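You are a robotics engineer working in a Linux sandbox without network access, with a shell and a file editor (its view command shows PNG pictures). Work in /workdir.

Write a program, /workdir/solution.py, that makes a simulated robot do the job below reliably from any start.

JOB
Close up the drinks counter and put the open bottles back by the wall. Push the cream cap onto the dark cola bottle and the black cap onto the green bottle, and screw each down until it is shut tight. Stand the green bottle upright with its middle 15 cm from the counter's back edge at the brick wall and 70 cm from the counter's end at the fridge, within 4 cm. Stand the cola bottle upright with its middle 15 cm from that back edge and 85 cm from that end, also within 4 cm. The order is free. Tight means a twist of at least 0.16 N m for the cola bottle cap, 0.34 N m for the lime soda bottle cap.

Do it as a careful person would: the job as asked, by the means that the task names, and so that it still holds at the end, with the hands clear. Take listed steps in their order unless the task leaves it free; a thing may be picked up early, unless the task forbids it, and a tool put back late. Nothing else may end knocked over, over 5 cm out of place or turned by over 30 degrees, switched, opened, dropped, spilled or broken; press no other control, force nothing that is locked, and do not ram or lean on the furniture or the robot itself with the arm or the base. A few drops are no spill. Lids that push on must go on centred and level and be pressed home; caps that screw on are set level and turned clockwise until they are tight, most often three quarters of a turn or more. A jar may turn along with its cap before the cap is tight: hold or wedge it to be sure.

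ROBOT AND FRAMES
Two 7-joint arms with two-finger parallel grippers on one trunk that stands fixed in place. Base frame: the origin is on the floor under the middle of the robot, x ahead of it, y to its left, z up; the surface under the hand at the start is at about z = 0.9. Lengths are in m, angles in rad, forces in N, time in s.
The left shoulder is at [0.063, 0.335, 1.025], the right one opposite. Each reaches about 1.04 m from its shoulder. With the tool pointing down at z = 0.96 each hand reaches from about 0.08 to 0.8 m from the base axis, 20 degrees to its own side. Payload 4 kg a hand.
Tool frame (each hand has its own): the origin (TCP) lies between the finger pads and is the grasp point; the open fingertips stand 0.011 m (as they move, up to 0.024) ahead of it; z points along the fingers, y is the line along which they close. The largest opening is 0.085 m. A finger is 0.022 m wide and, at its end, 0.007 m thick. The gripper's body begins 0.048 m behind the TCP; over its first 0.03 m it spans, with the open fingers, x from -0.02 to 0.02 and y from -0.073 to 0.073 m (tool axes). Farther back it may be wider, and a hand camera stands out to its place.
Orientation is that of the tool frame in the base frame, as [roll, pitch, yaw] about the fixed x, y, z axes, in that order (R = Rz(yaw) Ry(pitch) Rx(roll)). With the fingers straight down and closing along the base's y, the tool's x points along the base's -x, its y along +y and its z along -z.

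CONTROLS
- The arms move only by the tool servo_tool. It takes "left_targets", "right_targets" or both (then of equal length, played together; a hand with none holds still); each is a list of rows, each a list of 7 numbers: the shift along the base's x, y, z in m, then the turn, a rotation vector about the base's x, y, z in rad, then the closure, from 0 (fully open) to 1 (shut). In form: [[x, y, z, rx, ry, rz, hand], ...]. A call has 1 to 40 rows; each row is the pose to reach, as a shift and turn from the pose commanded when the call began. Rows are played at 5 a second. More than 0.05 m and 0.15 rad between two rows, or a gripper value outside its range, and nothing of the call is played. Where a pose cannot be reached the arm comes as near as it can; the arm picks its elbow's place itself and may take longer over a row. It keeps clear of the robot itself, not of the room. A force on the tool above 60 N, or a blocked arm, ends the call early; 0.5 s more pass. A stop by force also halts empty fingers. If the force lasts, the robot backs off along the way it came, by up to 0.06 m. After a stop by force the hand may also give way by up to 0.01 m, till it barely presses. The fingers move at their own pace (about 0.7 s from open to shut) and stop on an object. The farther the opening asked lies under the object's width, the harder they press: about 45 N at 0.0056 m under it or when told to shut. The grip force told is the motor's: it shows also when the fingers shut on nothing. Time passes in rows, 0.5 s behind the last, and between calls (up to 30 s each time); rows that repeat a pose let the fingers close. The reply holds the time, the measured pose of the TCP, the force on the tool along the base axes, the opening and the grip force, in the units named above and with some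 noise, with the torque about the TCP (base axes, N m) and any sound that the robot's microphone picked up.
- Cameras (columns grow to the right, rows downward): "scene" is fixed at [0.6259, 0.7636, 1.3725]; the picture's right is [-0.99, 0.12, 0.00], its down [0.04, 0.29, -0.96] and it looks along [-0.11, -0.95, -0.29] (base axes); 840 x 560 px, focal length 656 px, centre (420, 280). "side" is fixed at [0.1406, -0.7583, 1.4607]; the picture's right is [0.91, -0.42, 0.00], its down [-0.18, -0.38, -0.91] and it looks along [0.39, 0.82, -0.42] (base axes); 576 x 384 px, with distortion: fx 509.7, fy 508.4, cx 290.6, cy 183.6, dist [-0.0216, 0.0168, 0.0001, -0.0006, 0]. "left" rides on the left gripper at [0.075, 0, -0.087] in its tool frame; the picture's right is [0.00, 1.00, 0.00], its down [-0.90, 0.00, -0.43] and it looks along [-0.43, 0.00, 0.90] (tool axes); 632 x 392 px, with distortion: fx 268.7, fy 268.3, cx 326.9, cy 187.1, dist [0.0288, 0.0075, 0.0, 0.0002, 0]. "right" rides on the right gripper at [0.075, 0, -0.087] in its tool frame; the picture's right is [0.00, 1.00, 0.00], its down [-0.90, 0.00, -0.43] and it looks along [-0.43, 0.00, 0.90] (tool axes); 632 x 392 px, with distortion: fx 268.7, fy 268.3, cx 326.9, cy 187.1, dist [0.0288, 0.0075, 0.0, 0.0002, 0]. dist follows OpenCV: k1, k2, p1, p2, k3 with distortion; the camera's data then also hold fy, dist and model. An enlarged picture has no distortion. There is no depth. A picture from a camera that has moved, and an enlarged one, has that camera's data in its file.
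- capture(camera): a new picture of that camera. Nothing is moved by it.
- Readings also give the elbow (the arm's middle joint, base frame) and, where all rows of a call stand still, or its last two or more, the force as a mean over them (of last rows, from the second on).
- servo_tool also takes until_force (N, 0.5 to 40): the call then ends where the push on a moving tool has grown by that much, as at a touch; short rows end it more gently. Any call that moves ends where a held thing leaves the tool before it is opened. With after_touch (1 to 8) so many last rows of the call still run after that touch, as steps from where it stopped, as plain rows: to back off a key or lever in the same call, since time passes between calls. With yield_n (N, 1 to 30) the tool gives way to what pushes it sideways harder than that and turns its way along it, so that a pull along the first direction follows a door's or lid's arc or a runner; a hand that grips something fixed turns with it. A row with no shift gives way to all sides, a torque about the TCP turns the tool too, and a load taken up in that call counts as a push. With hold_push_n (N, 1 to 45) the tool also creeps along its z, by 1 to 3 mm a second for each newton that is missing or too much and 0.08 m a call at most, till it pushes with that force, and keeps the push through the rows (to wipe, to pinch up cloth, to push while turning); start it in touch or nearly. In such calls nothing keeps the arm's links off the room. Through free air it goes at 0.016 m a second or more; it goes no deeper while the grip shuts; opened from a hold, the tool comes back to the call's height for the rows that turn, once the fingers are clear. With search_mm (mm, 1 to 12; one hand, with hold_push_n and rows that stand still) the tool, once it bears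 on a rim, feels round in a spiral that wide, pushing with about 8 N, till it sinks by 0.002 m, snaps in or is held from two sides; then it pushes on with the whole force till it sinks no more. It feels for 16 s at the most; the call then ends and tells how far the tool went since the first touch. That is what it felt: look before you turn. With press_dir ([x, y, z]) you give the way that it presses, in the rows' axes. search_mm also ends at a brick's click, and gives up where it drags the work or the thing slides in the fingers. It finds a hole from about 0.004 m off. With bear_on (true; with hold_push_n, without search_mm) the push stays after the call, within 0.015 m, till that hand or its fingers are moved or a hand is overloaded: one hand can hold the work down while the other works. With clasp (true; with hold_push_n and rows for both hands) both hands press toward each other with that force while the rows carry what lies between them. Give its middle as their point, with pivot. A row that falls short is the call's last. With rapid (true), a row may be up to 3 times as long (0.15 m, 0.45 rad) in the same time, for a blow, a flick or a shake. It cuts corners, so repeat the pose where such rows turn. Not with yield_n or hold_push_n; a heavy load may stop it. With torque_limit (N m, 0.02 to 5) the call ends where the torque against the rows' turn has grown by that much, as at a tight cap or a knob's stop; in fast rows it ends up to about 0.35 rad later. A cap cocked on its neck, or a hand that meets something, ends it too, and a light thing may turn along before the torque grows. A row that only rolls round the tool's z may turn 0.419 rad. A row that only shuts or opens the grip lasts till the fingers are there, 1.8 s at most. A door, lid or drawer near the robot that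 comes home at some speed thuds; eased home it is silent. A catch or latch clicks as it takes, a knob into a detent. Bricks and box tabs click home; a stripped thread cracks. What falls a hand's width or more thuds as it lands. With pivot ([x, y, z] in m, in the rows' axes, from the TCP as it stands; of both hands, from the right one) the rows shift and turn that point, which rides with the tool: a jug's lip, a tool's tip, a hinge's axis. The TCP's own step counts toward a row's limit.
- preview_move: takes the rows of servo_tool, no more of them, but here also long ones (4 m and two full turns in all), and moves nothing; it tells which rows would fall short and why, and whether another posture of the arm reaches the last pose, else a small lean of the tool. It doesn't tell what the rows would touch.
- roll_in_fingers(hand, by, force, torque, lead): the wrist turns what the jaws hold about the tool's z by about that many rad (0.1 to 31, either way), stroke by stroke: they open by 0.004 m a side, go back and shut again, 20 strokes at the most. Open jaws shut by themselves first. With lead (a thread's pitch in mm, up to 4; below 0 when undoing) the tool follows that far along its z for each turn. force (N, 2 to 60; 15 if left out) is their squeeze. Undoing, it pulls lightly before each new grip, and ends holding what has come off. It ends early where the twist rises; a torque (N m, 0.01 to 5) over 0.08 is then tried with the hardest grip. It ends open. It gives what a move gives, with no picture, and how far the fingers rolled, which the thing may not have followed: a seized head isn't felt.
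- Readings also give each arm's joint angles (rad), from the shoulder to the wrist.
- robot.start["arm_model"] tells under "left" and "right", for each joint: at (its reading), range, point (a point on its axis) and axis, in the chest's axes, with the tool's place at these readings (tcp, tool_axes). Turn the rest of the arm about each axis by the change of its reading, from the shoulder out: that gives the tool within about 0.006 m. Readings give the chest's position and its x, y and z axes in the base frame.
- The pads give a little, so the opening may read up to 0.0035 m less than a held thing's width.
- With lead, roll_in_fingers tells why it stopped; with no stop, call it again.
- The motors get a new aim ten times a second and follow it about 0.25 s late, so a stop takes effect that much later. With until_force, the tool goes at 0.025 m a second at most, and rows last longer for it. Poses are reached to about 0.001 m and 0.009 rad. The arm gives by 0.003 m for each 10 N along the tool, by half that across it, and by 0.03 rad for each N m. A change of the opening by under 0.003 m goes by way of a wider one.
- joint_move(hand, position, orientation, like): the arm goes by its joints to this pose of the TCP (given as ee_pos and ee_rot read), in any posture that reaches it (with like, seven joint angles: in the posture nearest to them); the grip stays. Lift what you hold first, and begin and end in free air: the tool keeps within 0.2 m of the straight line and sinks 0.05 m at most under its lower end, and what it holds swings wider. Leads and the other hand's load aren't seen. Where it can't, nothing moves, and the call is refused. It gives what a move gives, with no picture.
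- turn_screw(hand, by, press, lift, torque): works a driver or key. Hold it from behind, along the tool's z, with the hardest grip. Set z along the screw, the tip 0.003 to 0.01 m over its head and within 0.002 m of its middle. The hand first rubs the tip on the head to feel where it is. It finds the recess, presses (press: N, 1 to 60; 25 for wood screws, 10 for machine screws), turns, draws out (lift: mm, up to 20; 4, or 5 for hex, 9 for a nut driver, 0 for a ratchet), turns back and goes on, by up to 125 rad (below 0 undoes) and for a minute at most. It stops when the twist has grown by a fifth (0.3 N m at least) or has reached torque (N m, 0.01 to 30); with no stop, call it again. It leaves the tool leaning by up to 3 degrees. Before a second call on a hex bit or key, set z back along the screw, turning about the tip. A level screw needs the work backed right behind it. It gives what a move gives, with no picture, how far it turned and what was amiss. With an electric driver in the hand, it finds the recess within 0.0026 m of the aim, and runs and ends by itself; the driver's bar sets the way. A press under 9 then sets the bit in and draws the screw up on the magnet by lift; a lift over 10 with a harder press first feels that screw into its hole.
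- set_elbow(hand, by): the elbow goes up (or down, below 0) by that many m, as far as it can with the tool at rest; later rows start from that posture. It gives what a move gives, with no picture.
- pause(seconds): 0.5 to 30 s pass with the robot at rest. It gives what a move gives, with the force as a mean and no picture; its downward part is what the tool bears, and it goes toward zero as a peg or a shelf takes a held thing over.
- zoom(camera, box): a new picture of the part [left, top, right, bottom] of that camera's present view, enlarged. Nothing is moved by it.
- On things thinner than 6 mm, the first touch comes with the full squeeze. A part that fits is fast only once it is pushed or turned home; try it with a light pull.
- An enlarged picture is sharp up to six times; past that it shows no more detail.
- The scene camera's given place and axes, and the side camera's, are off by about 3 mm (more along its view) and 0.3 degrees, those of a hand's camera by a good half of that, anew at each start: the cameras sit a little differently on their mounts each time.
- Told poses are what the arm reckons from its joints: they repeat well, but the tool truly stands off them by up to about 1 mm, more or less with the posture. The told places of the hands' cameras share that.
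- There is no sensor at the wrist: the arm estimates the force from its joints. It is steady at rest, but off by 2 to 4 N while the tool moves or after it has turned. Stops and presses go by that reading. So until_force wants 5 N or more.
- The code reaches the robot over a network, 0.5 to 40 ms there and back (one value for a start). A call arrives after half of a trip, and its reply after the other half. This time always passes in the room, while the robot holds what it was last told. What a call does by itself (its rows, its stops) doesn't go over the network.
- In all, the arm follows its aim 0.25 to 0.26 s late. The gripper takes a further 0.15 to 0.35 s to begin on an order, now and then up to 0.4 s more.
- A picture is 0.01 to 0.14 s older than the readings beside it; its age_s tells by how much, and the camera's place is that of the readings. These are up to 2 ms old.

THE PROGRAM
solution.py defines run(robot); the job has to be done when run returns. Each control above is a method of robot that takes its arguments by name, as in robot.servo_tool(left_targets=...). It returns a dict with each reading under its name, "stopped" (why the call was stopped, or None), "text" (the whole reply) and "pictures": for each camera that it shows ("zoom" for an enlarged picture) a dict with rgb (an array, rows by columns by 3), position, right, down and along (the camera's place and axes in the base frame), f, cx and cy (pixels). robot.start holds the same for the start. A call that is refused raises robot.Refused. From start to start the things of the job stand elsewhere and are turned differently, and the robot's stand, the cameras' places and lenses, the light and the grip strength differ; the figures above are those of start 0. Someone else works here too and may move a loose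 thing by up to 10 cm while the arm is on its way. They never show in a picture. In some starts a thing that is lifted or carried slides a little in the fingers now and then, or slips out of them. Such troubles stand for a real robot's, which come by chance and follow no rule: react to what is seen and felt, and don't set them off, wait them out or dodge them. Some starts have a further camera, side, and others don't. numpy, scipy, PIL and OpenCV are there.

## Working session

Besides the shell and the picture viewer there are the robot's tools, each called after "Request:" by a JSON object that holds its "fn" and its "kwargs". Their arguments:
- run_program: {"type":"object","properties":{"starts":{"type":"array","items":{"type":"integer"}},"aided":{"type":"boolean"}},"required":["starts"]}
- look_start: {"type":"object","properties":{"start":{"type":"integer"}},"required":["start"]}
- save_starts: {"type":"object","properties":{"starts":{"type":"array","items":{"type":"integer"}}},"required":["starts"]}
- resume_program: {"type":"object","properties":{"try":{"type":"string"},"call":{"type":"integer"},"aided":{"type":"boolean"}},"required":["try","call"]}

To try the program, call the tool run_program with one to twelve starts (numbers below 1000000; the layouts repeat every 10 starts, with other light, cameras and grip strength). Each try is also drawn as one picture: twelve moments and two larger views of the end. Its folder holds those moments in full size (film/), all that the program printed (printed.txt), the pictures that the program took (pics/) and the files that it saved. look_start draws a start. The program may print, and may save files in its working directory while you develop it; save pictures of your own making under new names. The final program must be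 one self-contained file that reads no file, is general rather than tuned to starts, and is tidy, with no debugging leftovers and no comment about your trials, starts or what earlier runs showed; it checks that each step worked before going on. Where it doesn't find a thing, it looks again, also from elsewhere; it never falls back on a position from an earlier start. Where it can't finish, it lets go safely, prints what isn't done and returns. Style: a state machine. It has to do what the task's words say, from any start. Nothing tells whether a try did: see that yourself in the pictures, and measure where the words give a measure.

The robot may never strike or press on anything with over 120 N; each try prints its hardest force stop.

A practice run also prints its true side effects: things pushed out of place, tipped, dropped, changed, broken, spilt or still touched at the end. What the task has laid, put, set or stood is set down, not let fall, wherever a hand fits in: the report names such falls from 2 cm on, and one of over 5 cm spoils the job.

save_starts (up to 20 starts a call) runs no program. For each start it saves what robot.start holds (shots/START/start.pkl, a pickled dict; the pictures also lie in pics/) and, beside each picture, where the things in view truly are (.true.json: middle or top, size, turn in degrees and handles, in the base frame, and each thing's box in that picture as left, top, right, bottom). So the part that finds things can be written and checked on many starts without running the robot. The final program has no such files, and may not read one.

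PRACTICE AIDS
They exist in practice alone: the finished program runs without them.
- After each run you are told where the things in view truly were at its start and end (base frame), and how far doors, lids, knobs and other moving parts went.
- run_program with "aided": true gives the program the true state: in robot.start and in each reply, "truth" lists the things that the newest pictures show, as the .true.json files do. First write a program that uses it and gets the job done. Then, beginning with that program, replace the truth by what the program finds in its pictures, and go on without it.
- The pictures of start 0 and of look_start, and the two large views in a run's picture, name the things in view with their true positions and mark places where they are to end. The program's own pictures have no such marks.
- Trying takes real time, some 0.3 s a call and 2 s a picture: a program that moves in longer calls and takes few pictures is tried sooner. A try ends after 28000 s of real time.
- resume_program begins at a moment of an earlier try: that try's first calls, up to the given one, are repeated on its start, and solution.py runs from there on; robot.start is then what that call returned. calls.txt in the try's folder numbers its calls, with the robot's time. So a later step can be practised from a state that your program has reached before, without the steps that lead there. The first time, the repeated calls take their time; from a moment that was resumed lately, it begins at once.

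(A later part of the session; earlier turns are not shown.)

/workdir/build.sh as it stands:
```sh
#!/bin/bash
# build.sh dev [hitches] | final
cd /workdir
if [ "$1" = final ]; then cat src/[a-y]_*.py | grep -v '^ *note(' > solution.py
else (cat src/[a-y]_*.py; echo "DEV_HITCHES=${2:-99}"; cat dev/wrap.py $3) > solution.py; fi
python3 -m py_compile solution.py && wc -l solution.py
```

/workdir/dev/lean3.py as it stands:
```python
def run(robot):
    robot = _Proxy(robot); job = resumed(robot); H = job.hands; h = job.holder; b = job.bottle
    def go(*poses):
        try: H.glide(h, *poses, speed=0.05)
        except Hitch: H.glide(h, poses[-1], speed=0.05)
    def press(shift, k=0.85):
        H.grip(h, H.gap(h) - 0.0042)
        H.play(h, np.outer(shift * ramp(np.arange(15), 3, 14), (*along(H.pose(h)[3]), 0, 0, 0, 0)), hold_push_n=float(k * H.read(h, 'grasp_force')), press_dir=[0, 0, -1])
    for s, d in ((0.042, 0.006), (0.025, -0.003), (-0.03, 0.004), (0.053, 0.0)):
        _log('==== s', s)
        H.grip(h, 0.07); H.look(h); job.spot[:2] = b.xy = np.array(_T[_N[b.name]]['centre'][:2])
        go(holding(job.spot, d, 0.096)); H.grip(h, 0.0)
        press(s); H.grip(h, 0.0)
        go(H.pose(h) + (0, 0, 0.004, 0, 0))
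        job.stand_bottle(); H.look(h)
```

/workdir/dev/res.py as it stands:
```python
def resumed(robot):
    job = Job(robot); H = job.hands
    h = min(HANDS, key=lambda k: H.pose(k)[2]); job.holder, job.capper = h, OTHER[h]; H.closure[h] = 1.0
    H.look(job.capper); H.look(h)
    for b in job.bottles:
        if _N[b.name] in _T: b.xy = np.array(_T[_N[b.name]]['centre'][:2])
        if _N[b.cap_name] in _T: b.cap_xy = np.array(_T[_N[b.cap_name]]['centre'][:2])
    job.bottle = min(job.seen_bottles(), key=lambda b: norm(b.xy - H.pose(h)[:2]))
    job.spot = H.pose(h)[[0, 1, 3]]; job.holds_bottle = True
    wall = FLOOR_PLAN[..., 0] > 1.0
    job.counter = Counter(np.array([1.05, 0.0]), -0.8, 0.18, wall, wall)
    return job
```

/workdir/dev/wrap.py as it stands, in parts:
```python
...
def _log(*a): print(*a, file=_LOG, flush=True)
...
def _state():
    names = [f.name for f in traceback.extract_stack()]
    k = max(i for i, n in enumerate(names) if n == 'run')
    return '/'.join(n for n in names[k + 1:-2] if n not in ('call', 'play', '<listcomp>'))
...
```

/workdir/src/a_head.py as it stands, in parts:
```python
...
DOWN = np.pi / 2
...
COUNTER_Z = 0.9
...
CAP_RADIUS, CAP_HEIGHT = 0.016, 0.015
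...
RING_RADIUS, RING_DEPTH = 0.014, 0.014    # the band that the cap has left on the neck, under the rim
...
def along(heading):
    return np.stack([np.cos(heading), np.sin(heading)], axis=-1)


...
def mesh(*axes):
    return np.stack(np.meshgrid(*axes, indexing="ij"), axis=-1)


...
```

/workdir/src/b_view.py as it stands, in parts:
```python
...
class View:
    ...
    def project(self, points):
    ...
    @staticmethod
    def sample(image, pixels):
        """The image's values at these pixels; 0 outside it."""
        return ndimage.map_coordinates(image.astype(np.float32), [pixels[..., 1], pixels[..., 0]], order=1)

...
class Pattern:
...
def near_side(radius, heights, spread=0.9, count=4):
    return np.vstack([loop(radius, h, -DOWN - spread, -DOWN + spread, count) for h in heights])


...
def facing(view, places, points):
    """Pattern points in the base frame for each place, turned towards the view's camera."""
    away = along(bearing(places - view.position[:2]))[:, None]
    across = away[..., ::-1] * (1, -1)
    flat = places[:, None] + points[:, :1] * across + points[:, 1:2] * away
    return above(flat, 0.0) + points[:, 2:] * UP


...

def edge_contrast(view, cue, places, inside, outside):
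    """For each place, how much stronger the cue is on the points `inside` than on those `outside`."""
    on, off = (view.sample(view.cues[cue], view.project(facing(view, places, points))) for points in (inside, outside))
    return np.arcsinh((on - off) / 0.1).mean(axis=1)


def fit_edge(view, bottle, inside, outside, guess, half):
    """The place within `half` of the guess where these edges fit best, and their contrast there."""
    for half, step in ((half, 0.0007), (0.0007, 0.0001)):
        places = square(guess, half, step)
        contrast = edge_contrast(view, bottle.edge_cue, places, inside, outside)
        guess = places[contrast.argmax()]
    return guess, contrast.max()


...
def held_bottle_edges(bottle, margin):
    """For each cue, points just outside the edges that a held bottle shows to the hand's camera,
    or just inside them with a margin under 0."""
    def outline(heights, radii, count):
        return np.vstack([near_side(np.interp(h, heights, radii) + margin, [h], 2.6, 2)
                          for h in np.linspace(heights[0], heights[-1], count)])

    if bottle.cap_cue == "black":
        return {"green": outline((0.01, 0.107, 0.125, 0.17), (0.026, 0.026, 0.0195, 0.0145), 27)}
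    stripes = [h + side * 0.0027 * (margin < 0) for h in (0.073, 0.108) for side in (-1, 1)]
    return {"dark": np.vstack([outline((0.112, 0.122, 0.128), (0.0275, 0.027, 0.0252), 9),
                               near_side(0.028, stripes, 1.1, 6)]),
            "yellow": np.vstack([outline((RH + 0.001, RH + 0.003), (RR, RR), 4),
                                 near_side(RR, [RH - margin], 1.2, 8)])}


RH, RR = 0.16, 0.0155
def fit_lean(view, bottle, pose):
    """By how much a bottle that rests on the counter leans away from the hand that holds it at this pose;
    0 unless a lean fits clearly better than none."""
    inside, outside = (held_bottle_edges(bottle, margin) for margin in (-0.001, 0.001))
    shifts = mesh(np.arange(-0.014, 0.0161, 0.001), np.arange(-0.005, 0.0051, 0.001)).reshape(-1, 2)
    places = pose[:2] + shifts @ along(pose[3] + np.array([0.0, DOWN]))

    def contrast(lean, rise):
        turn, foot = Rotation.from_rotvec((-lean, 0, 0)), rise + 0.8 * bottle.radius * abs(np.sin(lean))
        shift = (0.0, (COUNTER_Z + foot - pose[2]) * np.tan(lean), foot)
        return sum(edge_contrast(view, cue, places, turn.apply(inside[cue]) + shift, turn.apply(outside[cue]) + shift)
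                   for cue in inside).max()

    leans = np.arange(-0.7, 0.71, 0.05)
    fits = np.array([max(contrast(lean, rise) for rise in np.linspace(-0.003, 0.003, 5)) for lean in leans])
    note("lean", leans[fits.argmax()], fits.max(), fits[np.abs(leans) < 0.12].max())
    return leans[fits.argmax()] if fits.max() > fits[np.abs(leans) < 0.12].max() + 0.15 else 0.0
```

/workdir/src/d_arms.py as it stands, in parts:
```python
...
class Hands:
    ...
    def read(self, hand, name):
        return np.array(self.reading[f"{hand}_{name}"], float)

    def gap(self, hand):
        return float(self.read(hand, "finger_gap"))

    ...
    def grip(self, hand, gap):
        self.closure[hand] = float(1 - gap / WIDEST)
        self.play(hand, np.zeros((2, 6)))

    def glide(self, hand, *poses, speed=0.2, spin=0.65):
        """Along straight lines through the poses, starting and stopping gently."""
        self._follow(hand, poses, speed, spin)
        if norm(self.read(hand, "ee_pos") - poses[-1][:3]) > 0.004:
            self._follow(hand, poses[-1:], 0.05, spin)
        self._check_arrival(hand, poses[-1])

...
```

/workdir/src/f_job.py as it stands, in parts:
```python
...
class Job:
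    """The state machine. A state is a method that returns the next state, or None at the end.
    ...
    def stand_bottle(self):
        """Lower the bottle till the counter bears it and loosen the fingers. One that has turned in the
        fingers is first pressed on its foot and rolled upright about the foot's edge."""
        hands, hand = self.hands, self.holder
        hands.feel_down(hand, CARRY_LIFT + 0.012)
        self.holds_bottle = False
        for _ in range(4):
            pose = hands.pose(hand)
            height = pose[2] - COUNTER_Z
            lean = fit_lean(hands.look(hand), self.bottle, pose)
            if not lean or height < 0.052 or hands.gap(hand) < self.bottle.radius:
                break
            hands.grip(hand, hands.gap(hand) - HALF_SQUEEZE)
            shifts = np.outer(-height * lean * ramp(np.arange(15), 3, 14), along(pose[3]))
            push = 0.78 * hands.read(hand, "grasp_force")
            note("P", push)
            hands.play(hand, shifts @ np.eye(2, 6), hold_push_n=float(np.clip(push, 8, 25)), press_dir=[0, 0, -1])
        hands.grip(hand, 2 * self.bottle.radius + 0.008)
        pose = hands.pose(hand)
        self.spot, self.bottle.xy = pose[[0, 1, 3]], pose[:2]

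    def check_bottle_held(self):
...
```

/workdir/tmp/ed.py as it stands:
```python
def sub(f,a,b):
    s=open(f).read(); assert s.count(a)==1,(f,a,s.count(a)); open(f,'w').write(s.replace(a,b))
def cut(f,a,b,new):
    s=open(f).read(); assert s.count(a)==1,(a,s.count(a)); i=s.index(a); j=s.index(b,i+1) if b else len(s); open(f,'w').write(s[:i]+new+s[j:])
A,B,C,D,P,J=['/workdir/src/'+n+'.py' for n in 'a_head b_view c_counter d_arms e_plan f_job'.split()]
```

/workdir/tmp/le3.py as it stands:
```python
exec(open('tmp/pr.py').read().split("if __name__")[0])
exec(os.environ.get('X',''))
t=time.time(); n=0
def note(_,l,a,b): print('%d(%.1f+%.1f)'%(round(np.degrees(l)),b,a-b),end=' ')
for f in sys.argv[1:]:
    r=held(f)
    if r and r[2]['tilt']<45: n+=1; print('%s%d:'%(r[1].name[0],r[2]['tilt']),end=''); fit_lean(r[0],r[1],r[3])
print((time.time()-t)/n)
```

```bash
cd /workdir; python3 - <<'E'
exec(open('/workdir/tmp/ed.py').read())
sub(B,'''    def sample(image, pixels):
        """The image's values at these pixels; 0 outside it."""
        return ndimage.map_coordinates(image.astype(np.float32), [pixels[..., 1], pixels[..., 0]], order=1)''','''    def sample(image, pixels, beyond=0.0):
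        """The image's values at these pixels; `beyond` outside it."""
        return ndimage.map_coordinates(image.astype(np.float32), [pixels[..., 1], pixels[..., 0]], order=1, cval=beyond)''')
cut(B,"def edge_contrast(","def fit_edge(",'''def edge_contrast(view, cue, places, inside, outside, unseen=0.0):
    """For each place, how much stronger the cue is on the points `inside` than on those `outside`."""
    on, off = (view.sample(view.cues[cue], view.project(facing(view, places, points)), np.nan)
               for points in (inside, outside))
    return np.nan_to_num(np.arcsinh((on - off) / 0.1), nan=unseen).mean(axis=1)


''')
sub(B,'''        return sum(edge_contrast(view, cue, places, turn.apply(inside[cue]) + shift, turn.apply(outside[cue]) + shift)
                   for cue in inside).max()''','''        return sum(edge_contrast(view, cue, places, turn.apply(inside[cue]) + shift, turn.apply(outside[cue]) + shift,
                                 unseen=UN) for cue in inside).max()''')
sub(B,"RH, RR = 0.16, 0.0155","RH, RR, UN = 0.16, 0.0158, 1.3")
E
t(){ echo "$1: $(X=$1 python3 tmp/le3.py runs/033_*/v*.pkl runs/03[56]_*/v*stand*.pkl)"; }
t "UN=1.3" & t "UN=1.0;RH=0.1595"; wait; python3 tmp/le3.py runs/03[24]_*/v*.pkl runs/031_*/*carry.pkl > tmp/o1 & python3 tmp/le3.py runs/013_*/*carry.pkl > tmp/o2; wait; cat tmp/o1 tmp/o2
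```

```text
UN=1.0;RH=0.1595: c0:0(2.5+0.0) c0:0(3.5+0.0) c12:14(3.4+0.7) c27:26(2.4+1.5) c12:9(2.6+0.2) c0:0(2.7+0.0) c0:3(2.6+0.0) c25:20(1.8+1.1) c23:29(2.2+1.8) c8:9(3.8+0.5) c0:0(3.8+0.0) c14:20(2.8+1.2) c7:11(3.5+0.4) c2:-3(3.6+0.0) c10:-9(3.4+0.2) c17:-17(2.5+0.9) c33:37(1.6+2.0) c11:14(3.5+0.6) c0:0(3.9+0.0) c28:23(2.2+0.9) c8:6(2.7+0.0) c15:23(2.5+0.3) c0:6(2.6+0.0) c14:-17(2.6+0.1) c26:-26(1.9+0.7) c38:-34(1.2+0.9) 1.2738261773036077
UN=1.3: c0:0(2.8+0.0) c0:0(3.5+0.0) c12:14(3.4+0.7) c27:26(2.7+1.2) c12:9(2.9+0.2) c0:0(3.0+0.0) c0:3(2.9+0.0) c25:20(2.1+1.1) c23:29(2.1+1.9) c8:9(3.8+0.4) c0:0(3.7+0.0) c14:20(2.8+1.4) c7:11(3.4+0.2) c2:-3(3.5+0.0) c10:-9(3.2+0.3) c17:-17(2.5+0.8) c33:37(1.6+2.0) c11:14(3.3+0.8) c0:0(3.9+0.0) c28:23(2.5+0.9) c8:6(3.0+0.0) c15:23(2.4+0.4) c0:0(2.6+0.0) c14:-3(2.8+0.0) c26:-26(1.8+0.7) c38:-37(1.2+0.9) 1.3584295786344087
g0:0(2.7+0.0) g0:3(2.6+0.0) g12:11(2.1+0.3) g26:26(1.0+1.2) g14:14(1.9+0.5) g0:0(2.6+0.0) g23:-23(0.8+1.5) g0:0(2.6+0.0) g0:3(2.4+0.0) g11:11(2.1+0.3) g25:23(1.0+1.5) g15:14(1.9+0.4) g4:3(2.3+0.0) g3:3(2.3+0.0) g4:3(2.3+0.0) g0:0(2.7+0.0) g27:29(1.0+1.5) g0:0(2.7+0.0) g14:17(1.7+0.7) g0:0(2.5+0.0) g17:-17(1.1+1.3) g0:0(2.6+0.0) g33:34(0.8+1.6) g4:3(2.5+0.0) g0:0(2.5+0.0) g0:0(2.5+0.0) c0:0(3.0+0.0) c0:0(2.8+0.0) c0:0(2.9+0.0) g0:0(2.5+0.0) c0:0(2.7+0.0) c0:0(2.8+0.0) g0:0(2.6+0.0) g0:0(2.6+0.0) g0:0(2.5+0.0) g0:0(2.6+0.0) c0:0(3.3+0.0) c0:0(3.0+0.0) c0:0(2.9+0.0) c0:0(2.9+0.0) g0:0(2.4+0.0) g0:0(2.3+0.0) g0:-3(2.5+0.0) c0:0(3.0+0.0) c0:0(3.0+0.0) g0:0(2.5+0.0) g0:0(2.6+0.0) c0:0(3.0+0.0) c0:0(3.0+0.0) g0:0(2.6+0.0) g0:0(2.6+0.0) g0:0(2.7+0.0) g0:0(2.6+0.0) c0:0(2.9+0.0) c0:0(2.9+0.0) c0:0(3.1+0.0) g0:0(2.5+0.0) g0:0(2.6+0.0) c0:0(3.1+0.0) c0:0(3.0+0.0) c0:0(2.6+0.0) g0:0(2.5+0.0) g0:0(2.4+0.0) c0:0(2.9+0.0) c0:0(2.9+0.0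) c0:0(3.0+0.0) c0:0(3.0+0.0) g0:0(2.6+0.0) g0:0(2.7+0.0) 1.073597334433293
g0:0(2.4+0.0) g0:0(2.4+0.0) c0:0(2.9+0.0) c0:0(2.8+0.0) g0:0(2.6+0.0) c0:0(2.9+0.0) c0:0(2.9+0.0) g0:0(2.6+0.0) g0:0(2.6+0.0) g0:0(2.5+0.0) g0:0(2.5+0.0) c0:0(2.7+0.0) c0:0(3.0+0.0) c1:6(3.1+0.0) c0:0(2.8+0.0) c0:0(3.0+0.0) g0:0(2.5+0.0) g0:0(2.6+0.0) c0:0(3.2+0.0) c0:0(3.0+0.0) g0:0(2.5+0.0) g0:0(2.6+0.0) g0:0(2.6+0.0) g0:0(2.6+0.0) g0:0(2.6+0.0) c0:0(3.0+0.0) c0:0(3.1+0.0) g0:0(2.7+0.0) g0:0(2.7+0.0) c0:0(2.9+0.0) c0:0(3.8+0.0) c0:0(2.8+0.0) g0:0(2.4+0.0) g0:0(2.5+0.0) c0:0(3.0+0.0) c0:6(2.8+0.0) c0:0(2.9+0.0) g0:0(2.4+0.0) g0:0(2.5+0.0) c0:0(3.0+0.0) c0:0(2.8+0.0) c0:0(3.0+0.0) c0:0(3.0+0.0) g0:0(2.5+0.0) g0:0(2.6+0.0) 1.077596780988905
```

```bash
cd /workdir; python3 - <<'E'
exec(open('/workdir/tmp/ed.py').read())
sub(B,"RH, RR, UN = 0.16, 0.0158, 1.3\n","")
sub(B,"unseen=UN","unseen=1.15")
sub(B,'''np.vstack([outline((RH + 0.001, RH + 0.003), (RR, RR), 4),
                                 near_side(RR, [RH - margin], 1.2, 8)])}''','''np.vstack([outline((ring + 0.001, ring + 0.003), (CAP_RADIUS, CAP_RADIUS), 4),
                                 near_side(CAP_RADIUS, [ring - margin], 1.2, 8)])}''')
sub(B,'''    return {"dark": np.vstack([outline((0.112''','''    ring = bottle.height - RING_DEPTH - 0.001
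    return {"dark": np.vstack([outline((0.112''')
E
sed -i 's/(0.025, -0.003), (-0.03, 0.004), (0.053, 0.0)/(-0.045, -0.003), (-0.035, 0.004), (0.053, 0.0)/; s/0.096/0.091/' dev/lean3.py; ./build.sh dev 6 "dev/res.py dev/lean3.py"
```

```text
1551 solution.py
```

Request:
{"fn": "resume_program", "kwargs": {"try": "031_start29", "call": 33, "aided": true}}

```text
start 29: the program ran to its end; ended at 185 s after 68 calls; force stops 0; side effects: none; picture: runs/037_start29/film.png
truly, at the start (base frame, m): cola bottle middle [0.518, 0.062, 0.987], turned -165.0 degrees; lime soda bottle middle [0.635, 0.037, 0.998], turned 14.0 degrees; counter top [0.61, 0.187, 0.9], turned -90.0 degrees; cola bottle cap middle [0.41, 0.165, 0.907], turned -90.0 degrees; lime soda bottle cap middle [0.41, -0.195, 0.907], turned -90.0 degrees; stirrer tub lid middle [0.579, -0.261, 0.904], turned -90.0 degrees
truly, at the end (base frame, m): cola bottle middle [0.505, 0.061, 0.987], turned -158.0 degrees; lime soda bottle middle [0.635, 0.037, 0.998], turned 14.0 degrees; counter top [0.61, 0.187, 0.9], turned -90.0 degrees; cola bottle cap middle [0.41, 0.165, 0.907], turned -90.0 degrees; lime soda bottle cap middle [0.41, -0.195, 0.907], turned -90.0 degrees; stirrer tub lid middle [0.579, -0.261, 0.904], turned -90.0 degrees; mug middle [0.65, 0.4, 0.947], turned -110.0 degrees; coffee jar lid middle [0.8, 0.385, 1.053], turned -90.0 degrees; coffee jar middle [0.8, 0.385, 0.981], turned -90.0 degrees; paper cup middle [0.55, 0.53, 0.956], turned -90.0 degrees; coffee stirrer middle [0.741, -0.312, 0.959], turned 52.0 degrees; coffee stirrer middle [0.74, -0.315, 0.959], turned 58.0 degrees; coffee stirrer middle [0.728, -0.322, 0.958], turned 84.0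 degrees; coffee stirrer middle [0.746, -0.317, 0.957], turned 58.0 degrees; coffee stirrer middle [0.742, -0.32, 0.956], turned 45.0 degrees; coffee stirrer middle [0.736, -0.323, 0.956], turned 93.0 degrees
```

Request:
{"fn": "resume_program", "kwargs": {"try": "031_start25", "call": 87, "aided": true}}

```text
start 25: the program ran to its end; ended at 297 s after 73 calls; force stops 0; side effects: none; picture: runs/038_start25/film.png
truly, at the start (base frame, m): cola bottle middle [0.545, -0.027, 0.987], turned -152.0 degrees; lime soda bottle middle [0.397, -0.304, 0.998], turned 64.0 degrees; counter top [0.61, 0.137, 0.9], turned -90.0 degrees; cola bottle cap middle [0.329, 0.15, 0.907], turned -90.0 degrees; lime soda bottle cap middle [0.329, -0.21, 0.907], turned -90.0 degrees
truly, at the end (base frame, m): cola bottle middle [0.545, 0.103, 0.987], turned -115.0 degrees; lime soda bottle middle [0.397, -0.304, 0.998], turned 64.0 degrees; counter top [0.61, 0.137, 0.9], turned -90.0 degrees; cola bottle cap middle [0.545, 0.103, 1.071], turned -1.0 degrees; mug middle [0.65, 0.35, 0.947], turned -110.0 degrees; coffee jar middle [0.8, 0.335, 0.981], turned -90.0 degrees; coffee jar lid middle [0.8, 0.335, 1.053], turned -90.0 degrees; paper cup middle [0.55, 0.48, 0.956], turned -90.0 degrees; lime soda bottle cap middle [0.329, -0.21, 0.907], turned -90.0 degrees; stirrer tub lid middle [0.579, -0.311, 0.904], turned -90.0 degrees
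truly, parts that move: kettle switch turns from 0 (shut) to 14 (open) degrees: 0 at the start, 0 to 0 on the way, 0 at the end
```

```bash
cd /workdir; cat > tmp/l3.py <<'E'
import sys,re
for d in sys.argv[1:]:
    t=None
    for l in open(d+'/log.txt'):
        m=re.match(r' +T (.*bottle) (\[.*\]) yaw (\S+) tilt (\S+)',l)
        if m: t=m[4]
        if '====' in l: print('| end',t,'\n',l.strip(),end=' ')
        if '# lean' in l: print('t',t,l.strip()[2:],end='; ')
        if '# P' in l: print(l.strip()[2:8],end='; ')
    print('| end',t)
E
python3 tmp/l3.py runs/037* runs/038*
```

```text
| end 0 
 ==== s 0.042 t 28 lean 0.45 3.5767 2.4319; P 17.0; t 7 lean 0.15 2.9215 2.8119; | end 0 
 ==== s -0.045 t 28 lean -0.5 2.3022 1.6489; P 18.1; t 2 lean 0.05 2.4833 2.4833; | end 0 
 ==== s -0.035 t 20 lean -0.35 2.8193 2.0884; P 17.2; t 1 lean -0.05 2.7389 2.7389; | end 0 
 ==== s 0.053 t 34 lean 0.6 3.7426 2.066; P 17.7; t 6 lean 0.1 3.0768 3.0768; | end 0
| end 0 
 ==== s 0.042 t 28 lean 0.45 3.6959 2.722; P 10.4; t 5 lean 0.15 3.8389 3.6773; P 10.8; t 1 lean 0.0 3.5652 3.5652; | end 0 
 ==== s -0.045 t 29 lean -0.45 1.7885 1.1725; P 10.6; t 0 lean 0.05 3.6624 3.6624; | end 0 
 ==== s -0.035 t 21 lean -0.4 3.2333 1.7666; P 10.2; t 4 lean 0.1 3.5692 3.5692; | end 0 
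 ==== s 0.053 t 33 lean 0.55 3.4319 2.2967; P 10.9; t 6 lean 0.15 3.6498 3.4679; P 10.3; t 0 lean 0.0 3.2083 3.2083; | end 0
```

```bash
cd /workdir; python3 - <<'E'
exec(open('/workdir/tmp/ed.py').read())
cut(B,"def fit_lean(",None,'''def fit_lean(view, bottle, pose):
    """For a bottle that rests on the counter in the hand at this pose: by how much it leans away from
    the hand (0 unless a lean fits clearly better than none), and how far ahead of the TCP its foot is."""
    inside, outside = (held_bottle_edges(bottle, margin) for margin in (-0.001, 0.001))
    shifts = mesh(np.arange(-0.014, 0.0161, 0.001), np.arange(-0.005, 0.0051, 0.001)).reshape(-1, 2)
    places, fits = pose[:2] + shifts @ along(pose[3] + np.array([0.0, DOWN])), []
    for lean, rise in mesh(np.arange(-0.7, 0.71, 0.05), np.linspace(-0.003, 0.003, 5)).reshape(-1, 2):
        turn, height = Rotation.from_rotvec((-lean, 0, 0)), rise + 0.8 * bottle.radius * abs(np.sin(lean))
        foot = (0.0, (COUNTER_Z + height - pose[2]) * np.tan(lean), height)
        contrast = sum(edge_contrast(view, cue, places, turn.apply(inside[cue]) + foot,
                                     turn.apply(outside[cue]) + foot, unseen=1.15) for cue in inside)
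        fits.append((contrast.max(), lean, shifts[contrast.argmax(), 0] + foot[1]))
    contrast, lean, ahead = max(fits)
    upright = max(fit[0] for fit in fits if abs(fit[1]) < 0.12)
    note("lean", lean, contrast, upright, ahead)
    return lean * (contrast > upright + 0.2), ahead

''')
sub(J,"lean = fit_lean(","lean, ahead = fit_lean(")
sub(J,'''        hands.grip(hand, 2 * self.bottle.radius + 0.008)
        pose = hands.pose(hand)
        self.spot, self.bottle.xy = pose[[0, 1, 3]], pose[:2]
''','''        hands.grip(hand, 2 * self.bottle.radius + 0.008)
        self.bottle.xy = pose[:2] + (ahead - np.clip(ahead, -0.008, 0.008)) * along(pose[3])
        self.spot = np.append(self.bottle.xy, pose[3])
''')
sub(J,'''        for _ in range(4):
            pose = hands.pose(hand)
            height''','''        for goes_left in (3, 2, 1, 0):
            pose = hands.pose(hand)
            height''')
sub(J,"if not lean or height < 0.052 or hands.gap(hand) < self.bottle.radius:","if not (lean and goes_left and height > 0.052 and hands.gap(hand) > self.bottle.radius):")
E
cat > dev/inject.py <<'E'

_rng = np.random.default_rng()
_left = {'drop': {'green bottle', 'cola bottle'}, 'bottle': {'green bottle'}, 'cap': {'cola bottle'}}
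_check = Job.check_cap_held
def _dropping(self):
    H, h, b = self.hands, self.capper, self.bottle
    if _state().startswith('fetch_cap') and H.pose(h)[2] > COUNTER_Z + 0.05 and b.name in _left['drop']:
        _left['drop'].discard(b.name); p = H.pose(h)
        tilt = _rng.choice([0.0, 0.9, 1.0]); z = _rng.uniform(0.0, 0.1)
        _log('      # INJECT drop', tilt, z)
        try: H.glide(h, p + (0, 0, 0.2, 0, 0), p + (0, 0, 0.2, 0, -tilt), p + (0, 0, z, 0, -tilt)) if False else H.glide(h, p + (0, 0, z + 0.03, 0, -0.3 * tilt))
        except Hitch: pass
        H.grip(h, 0.045); H.grip(h, 0.0)
    _check(self)
Job.check_cap_held = _dropping
_fetch = Job.fetch_cap
def fetch_cap(self):
    b = self.bottle
    if b.name in _left['cap']:
        _left['cap'].discard(b.name); d = _rng.uniform(0.04, 0.1) * along(_rng.uniform(0, 6.28)); b.cap_xy = b.cap_xy + d; _log('      # INJECT cap', d)
    return _fetch(self)
Job.fetch_cap = fetch_cap
_take = Job.take_bottle
def take_bottle(self):
    b = self.bottle
    if b.name in _left['bottle']:
        _left['bottle'].discard(b.name); d = _rng.uniform(0.015, 0.08) * along(_rng.uniform(0, 6.28)); b.xy = b.xy + d; self.spot[:2] += d; _log('      # INJECT bottle', d)
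    return _take(self)
Job.take_bottle = take_bottle
E
./build.sh dev 8 "dev/inject.py"
```

```text
1552 solution.py
```

Request:
{"fn": "run_program", "kwargs": {"starts": [20,21,23,24,26,28], "aided": true}}

```text
start 20: the program ran to its end; ended at 853 s after 400 calls; force stops 0; side effects: none; picture: runs/039_start20/film.png
truly, at the start (base frame, m): cola bottle middle [0.54, 0.111, 0.987], turned 59.0 degrees; lime soda bottle middle [0.599, -0.095, 0.998], turned 37.0 degrees; counter top [0.61, 0.138, 0.9], turned -90.0 degrees; cola bottle cap middle [0.41, 0.09, 0.907], turned -90.0 degrees; lime soda bottle cap middle [0.41, -0.27, 0.907], turned -90.0 degrees; stirrer tub lid middle [0.579, -0.31, 0.904], turned -90.0 degrees
truly, at the end (base frame, m): cola bottle middle [0.892, 0.025, 0.987], turned -2.0 degrees; lime soda bottle middle [0.579, 0.003, 0.998], turned 34.0 degrees; counter top [0.61, 0.138, 0.9], turned -90.0 degrees; stirrer tub lid middle [0.579, -0.31, 0.904], turned -90.0 degrees; coffee jar lid middle [0.8, 0.335, 1.053], turned -90.0 degrees; cola bottle cap middle [0.892, 0.025, 1.071], turned -48.0 degrees; coffee stirrer middle [0.71, -0.405, 0.96], turned 160.0 degrees; coffee stirrer middle [0.715, -0.392, 0.958], turned 126.0 degrees; coffee stirrer middle [0.714, -0.402, 0.959], turned 136.0 degrees; coffee stirrer middle [0.718, -0.383, 0.958], turned 105.0 degrees; coffee stirrer middle [0.722, -0.389, 0.957], turned 133.0 degrees; mug middle [0.65, 0.35, 0.947], turned -110.0 degrees; coffee stirrer middle [0.72, -0.399, 0.957], turned 144.0 degrees; coffee stirrer middle [0.728, -0.371, 0.958], turned 84.0 degrees; coffee stirrer middle [0.725, -0.382, 0.956], turned 110.0 degrees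; straw dispenser lid middle [0.503, -0.538, 0.914], turned -117.0 degrees
truly, parts that move: kettle lid turns from 0 (shut) to 82 (open) degrees: -0 at the start, -0 to -0 on the way, -0 at the end; kettle switch turns from 0 (shut) to 14 (open) degrees: 0 at the start, 0 to 0 on the way, 0 at the end
take_bottle: the green bottle is no longer where it was
fetch_cap: the black cap is not in the fingers
tip_cap: there is no room for the hand at the black cap
fetch_cap: the cream cap is not in the fingers
plan: no safe way to a bottle was found
plan: no safe way to a bottle was found
plan: no safe way to a bottle was found
Not done: the black cap is not tight on the green bottle.
Not done: the green bottle was not seen standing at its place by the wall.

start 21: the program ran to its end; ended at 934 s after 443 calls; force stops 0; side effects: none; picture: runs/039_start21/film.png
truly, at the start (base frame, m): cola bottle middle [0.525, 0.186, 0.987], turned -92.0 degrees; lime soda bottle middle [0.496, 0.085, 0.998], turned 103.0 degrees; counter top [0.61, 0.137, 0.9], turned -90.0 degrees; cola bottle cap middle [0.41, 0.261, 0.907], turned -90.0 degrees; lime soda bottle cap middle [0.41, -0.099, 0.907], turned -90.0 degrees; paper cup middle [0.55, 0.48, 0.956], turned -90.0 degrees; mug middle [0.65, 0.35, 0.947], turned -110.0 degrees; tall glass middle [0.52, 0.61, 0.975], turned -90.0 degrees; stirrer tub lid middle [0.579, -0.311, 0.904], turned -90.0 degrees
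truly, at the end (base frame, m): cola bottle middle [0.905, 0.026, 0.987], turned -74.0 degrees; lime soda bottle middle [0.907, -0.126, 0.998], turned 62.0 degrees; counter top [0.61, 0.137, 0.9], turned -90.0 degrees; stirrer tub lid middle [0.579, -0.311, 0.904], turned -90.0 degrees; lime soda bottle cap middle [0.907, -0.126, 1.092], turned 86.0 degrees; coffee stirrer middle [0.741, -0.362, 0.959], turned 52.0 degrees; coffee stirrer middle [0.728, -0.372, 0.958], turned 84.0 degrees; coffee stirrer middle [0.74, -0.365, 0.959], turned 58.0 degrees; coffee stirrer middle [0.718, -0.383, 0.958], turned 105.0 degrees; coffee stirrer middle [0.736, -0.373, 0.956], turned 93.0 degrees; coffee stirrer middle [0.725, -0.382, 0.956], turned 110.0 degrees; mug middle [0.65, 0.35, 0.947], turned -110.0 degrees; coffee stirrer middle [0.746, -0.367, 0.957], turned 58.0 degrees; coffee stirrer middle [0.715, -0.392, 0.958], turned 126.0 degrees; coffee stirrer middle [0.742, -0.37, 0.956], turned 45.0 degrees; coffee stirrer middle [0.731, -0.382, 0.955], turned 113.0 degrees
truly, parts that move: kettle switch turns from 0 (shut) to 14 (open) degrees: 0 at the start, 0 to 0 on the way, 0 at the end
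take_bottle: the green bottle is no longer where it was
let_go: joint_move was refused: it found no way there; nothing moved
fetch_cap: the cream cap is not in the fingers
fetch_cap: the black cap is not in the fingers

start 23: the program ran to its end; ended at 999 s after 470 calls; force stops 0; side effects: none; picture: runs/039_start23/film.png
truly, at the start (base frame, m): cola bottle middle [0.491, 0.109, 0.987], turned 138.0 degrees; lime soda bottle middle [0.673, 0.061, 0.998], turned 42.0 degrees; counter top [0.66, 0.137, 0.9], turned -90.0 degrees; lime soda bottle cap middle [0.46, -0.094, 0.907], turned -90.0 degrees; cola bottle cap middle [0.46, 0.266, 0.907], turned -90.0 degrees
truly, at the end (base frame, m): cola bottle middle [0.948, 0.033, 0.987], turned 100.0 degrees; lime soda bottle middle [0.941, -0.116, 0.998], turned 62.0 degrees; counter top [0.66, 0.137, 0.9], turned -90.0 degrees; stirrer tub lid middle [0.629, -0.311, 0.904], turned -90.0 degrees; lime soda bottle cap middle [0.941, -0.116, 1.092], turned 16.0 degrees; coffee stirrer middle [0.778, -0.372, 0.958], turned 84.0 degrees; coffee stirrer middle [0.768, -0.383, 0.958], turned 105.0 degrees; coffee stirrer middle [0.791, -0.362, 0.959], turned 52.0 degrees; coffee stirrer middle [0.79, -0.365, 0.959], turned 58.0 degrees; coffee stirrer middle [0.765, -0.392, 0.958], turned 126.0 degrees; coffee stirrer middle [0.775, -0.383, 0.956], turned 110.0 degrees; coffee stirrer middle [0.786, -0.373, 0.956], turned 93.0 degrees; coffee stirrer middle [0.772, -0.389, 0.957], turned 133.0 degrees; paper cup middle [0.6, 0.48, 0.956], turned -90.0 degrees; coffee stirrer middle [0.792, -0.37, 0.956], turned 45.0 degrees; coffee stirrer middle [0.76, -0.405, 0.96], turned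 160.0 degrees
truly, parts that move: second wide unit drawer slides from 0 (shut) to 685 (open) mm: 0 at the start, 0 to 0 on the way, 0 at the end; kettle switch turns from 0 (shut) to 14 (open) degrees: 0 at the start, 0 to 0 on the way, 0 at the end; supply cupboard door turns from 0 (shut) to 108 (open) degrees: 0 at the start, 0 to 0 on the way, 0 at the end; kettle lid turns from 0 (shut) to 82 (open) degrees: -0 at the start, -0 to -0 on the way, -0 at the end
fetch_cap: the cream cap is not in the fingers
take_bottle: the green bottle is no longer where it was
fetch_cap: the black cap is not in the fingers

start 24: the program ran to its end; ended at 1372 s after 599 calls; force stops 0; side effects: none; picture: runs/039_start24/film.png
truly, at the start (base frame, m): cola bottle middle [0.366, 0.096, 0.987], turned -27.0 degrees; lime soda bottle middle [0.667, 0.078, 0.998], turned -17.0 degrees; counter top [0.61, 0.087, 0.9], turned -90.0 degrees; lime soda bottle cap middle [0.41, -0.16, 0.907], turned -90.0 degrees; cola bottle cap middle [0.41, 0.2, 0.907], turned -90.0 degrees; paper cup middle [0.55, 0.43, 0.956], turned -90.0 degrees; mug middle [0.65, 0.3, 0.947], turned -110.0 degrees; stirrer tub lid middle [0.579, -0.361, 0.904], turned -90.0 degrees
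truly, at the end (base frame, m): cola bottle middle [0.899, -0.018, 0.987], turned -83.0 degrees; lime soda bottle middle [0.893, -0.17, 0.998], turned -33.0 degrees; counter top [0.61, 0.087, 0.9], turned -90.0 degrees; lime soda bottle cap middle [0.893, -0.17, 1.092], turned -50.0 degrees; paper cup middle [0.55, 0.43, 0.956], turned -90.0 degrees; mug middle [0.65, 0.3, 0.947], turned -110.0 degrees; stirrer tub lid middle [0.579, -0.361, 0.904], turned -90.0 degrees; coffee jar lid middle [0.8, 0.285, 1.053], turned -90.0 degrees; cola bottle cap middle [0.899, -0.018, 1.071], turned 47.0 degrees; coffee stirrer middle [0.741, -0.412, 0.959], turned 52.0 degrees; coffee stirrer middle [0.74, -0.415, 0.959], turned 58.0 degrees; coffee stirrer middle [0.728, -0.422, 0.958], turned 84.0 degrees; water bottle cap middle [0.939, -0.274, 1.104], turned -85.0 degrees; coffee stirrer middle [0.718, -0.433, 0.958], turned 105.0 degrees; coffee stirrer middle [0.746, -0.417, 0.957], turned 58.0 degrees; coffee stirrer middle [0.736, -0.423, 0.956], turned 93.0 degrees
truly, parts that move: kettle switch turns from 0 (shut) to 14 (open) degrees: 0 at the start, 0 to 0 on the way, 0 at the end; outlet test button slides from 0 (shut) to 2 (open) mm: 0 at the start, 0 to 0 on the way, 0 at the end; outlet reset button slides from 0 (shut) to 2 (open) mm: 0 at the start, 0 to 0 on the way, 0 at the end; kettle lid turns from 0 (shut) to 82 (open) degrees: -0 at the start, -0 to -0 on the way, -0 at the end; second wide unit drawer slides from 0 (shut) to 685 (open) mm: 0 at the start, 0 to 0 on the way, 0 at the end; top wide unit drawer slides from 0 (shut) to 685 (open) mm: 0 at the start, 0 to 0 on the way, 0 at the end
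fetch_cap: the cream cap is not in the fingers
tip_cap: the cream cap does not come to lie on its open end
take_bottle: the green bottle is no longer where it was
fetch_cap: the black cap is not in the fingers

start 26: the program ran to its end; ended at 783 s after 357 calls; force stops 0; side effects: none; picture: runs/039_start26/film.png
truly, at the start (base frame, m): cola bottle middle [0.641, 0.153, 0.987], turned -71.0 degrees; lime soda bottle middle [0.408, -0.005, 0.998], turned -56.0 degrees; counter top [0.61, 0.237, 0.9], turned -90.0 degrees; lime soda bottle cap middle [0.41, -0.164, 0.907], turned -90.0 degrees; cola bottle cap middle [0.41, 0.196, 0.907], turned -90.0 degrees; stirrer tub lid middle [0.579, -0.211, 0.904], turned -90.0 degrees; straw dispenser lid middle [0.503, -0.438, 0.914], turned -117.0 degrees
truly, at the end (base frame, m): cola bottle middle [0.9, 0.126, 0.987], turned -66.0 degrees; lime soda bottle middle [0.905, -0.024, 0.998], turned 15.0 degrees; counter top [0.61, 0.237, 0.9], turned -90.0 degrees; stirrer tub lid middle [0.579, -0.211, 0.904], turned -90.0 degrees; cola bottle cap middle [0.9, 0.126, 1.071], turned -22.0 degrees; coffee stirrer middle [0.71, -0.305, 0.96], turned 160.0 degrees; coffee stirrer middle [0.715, -0.292, 0.958], turned 126.0 degrees; coffee stirrer middle [0.714, -0.303, 0.959], turned 136.0 degrees; coffee stirrer middle [0.718, -0.283, 0.958], turned 105.0 degrees; straw dispenser lid middle [0.503, -0.438, 0.914], turned -117.0 degrees; coffee stirrer middle [0.722, -0.289, 0.957], turned 133.0 degrees; coffee stirrer middle [0.72, -0.299, 0.957], turned 144.0 degrees; coffee stirrer middle [0.728, -0.272, 0.958], turned 84.0 degrees; coffee stirrer middle [0.725, -0.282, 0.956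], turned 110.0 degrees; coffee jar lid middle [0.8, 0.435, 1.053], turned -90.0 degrees; coffee stirrer middle [0.731, -0.282, 0.955], turned 113.0 degrees
truly, parts that move: front dispenser knob turns from 0 (shut) to 165 (open) degrees: 0 at the start, 0 to 0 on the way, 0 at the end; top wide unit drawer slides from 0 (shut) to 685 (open) mm: 0 at the start, 0 to 0 on the way, 0 at the end; second wide unit drawer slides from 0 (shut) to 685 (open) mm: 0 at the start, 0 to 0 on the way, 0 at the end
take_bottle: the green bottle is no longer where it was
fetch_cap: the black cap is not in the fingers
fetch_cap: the cream cap is not in the fingers

start 28: the program ran to its end; ended at 700 s after 338 calls; force stops 0; side effects: none; picture: runs/039_start28/film.png
truly, at the start (base frame, m): cola bottle middle [0.635, 0.024, 0.987], turned 79.0 degrees; lime soda bottle middle [0.516, -0.025, 0.998], turned 92.0 degrees; counter top [0.61, 0.087, 0.9], turned -90.0 degrees; lime soda bottle cap middle [0.348, -0.26, 0.907], turned -90.0 degrees; cola bottle cap middle [0.348, 0.1, 0.907], turned -90.0 degrees; stirrer tub lid middle [0.579, -0.361, 0.904], turned -90.0 degrees
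truly, at the end (base frame, m): cola bottle middle [0.902, -0.014, 0.987], turned 105.0 degrees; lime soda bottle middle [0.902, -0.167, 0.998], turned 155.0 degrees; counter top [0.61, 0.087, 0.9], turned -90.0 degrees; coffee jar lid middle [0.8, 0.285, 1.053], turned -90.0 degrees; mug middle [0.65, 0.3, 0.947], turned -110.0 degrees; coffee jar middle [0.8, 0.285, 0.981], turned -90.0 degrees; stirrer tub lid middle [0.579, -0.361, 0.904], turned -90.0 degrees; paper cup middle [0.55, 0.43, 0.956], turned -90.0 degrees; cola bottle cap middle [0.902, -0.014, 1.071], turned -75.0 degrees; coffee stirrer middle [0.718, -0.433, 0.958], turned 105.0 degrees; coffee stirrer middle [0.728, -0.422, 0.958], turned 84.0 degrees; coffee stirrer middle [0.715, -0.442, 0.958], turned 126.0 degrees; coffee stirrer middle [0.741, -0.412, 0.959], turned 52.0 degrees; coffee stirrer middle [0.74, -0.415, 0.959], turned 58.0 degrees; coffee stirrer middle [0.71, -0.455, 0.96], turned 160.0 degrees; coffee stirrer middle [0.725, -0.432, 0.956], turned 110.0 degrees
truly, parts that move: kettle lid turns from 0 (shut) to 82 (open) degrees: -0 at the start, -0 to -0 on the way, -0 at the end; kettle switch turns from 0 (shut) to 14 (open) degrees: 0 at the start, 0 to 0 on the way, 0 at the end; top wide unit drawer slides from 0 (shut) to 685 (open) mm: 0 at the start, 0 to 0 on the way, 0 at the end; second wide unit drawer slides from 0 (shut) to 685 (open) mm: 0 at the start, 0 to 0 on the way, 0 at the end
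fetch_cap: the black cap is not in the fingers
fetch_cap: the cream cap is not in the fingers
```

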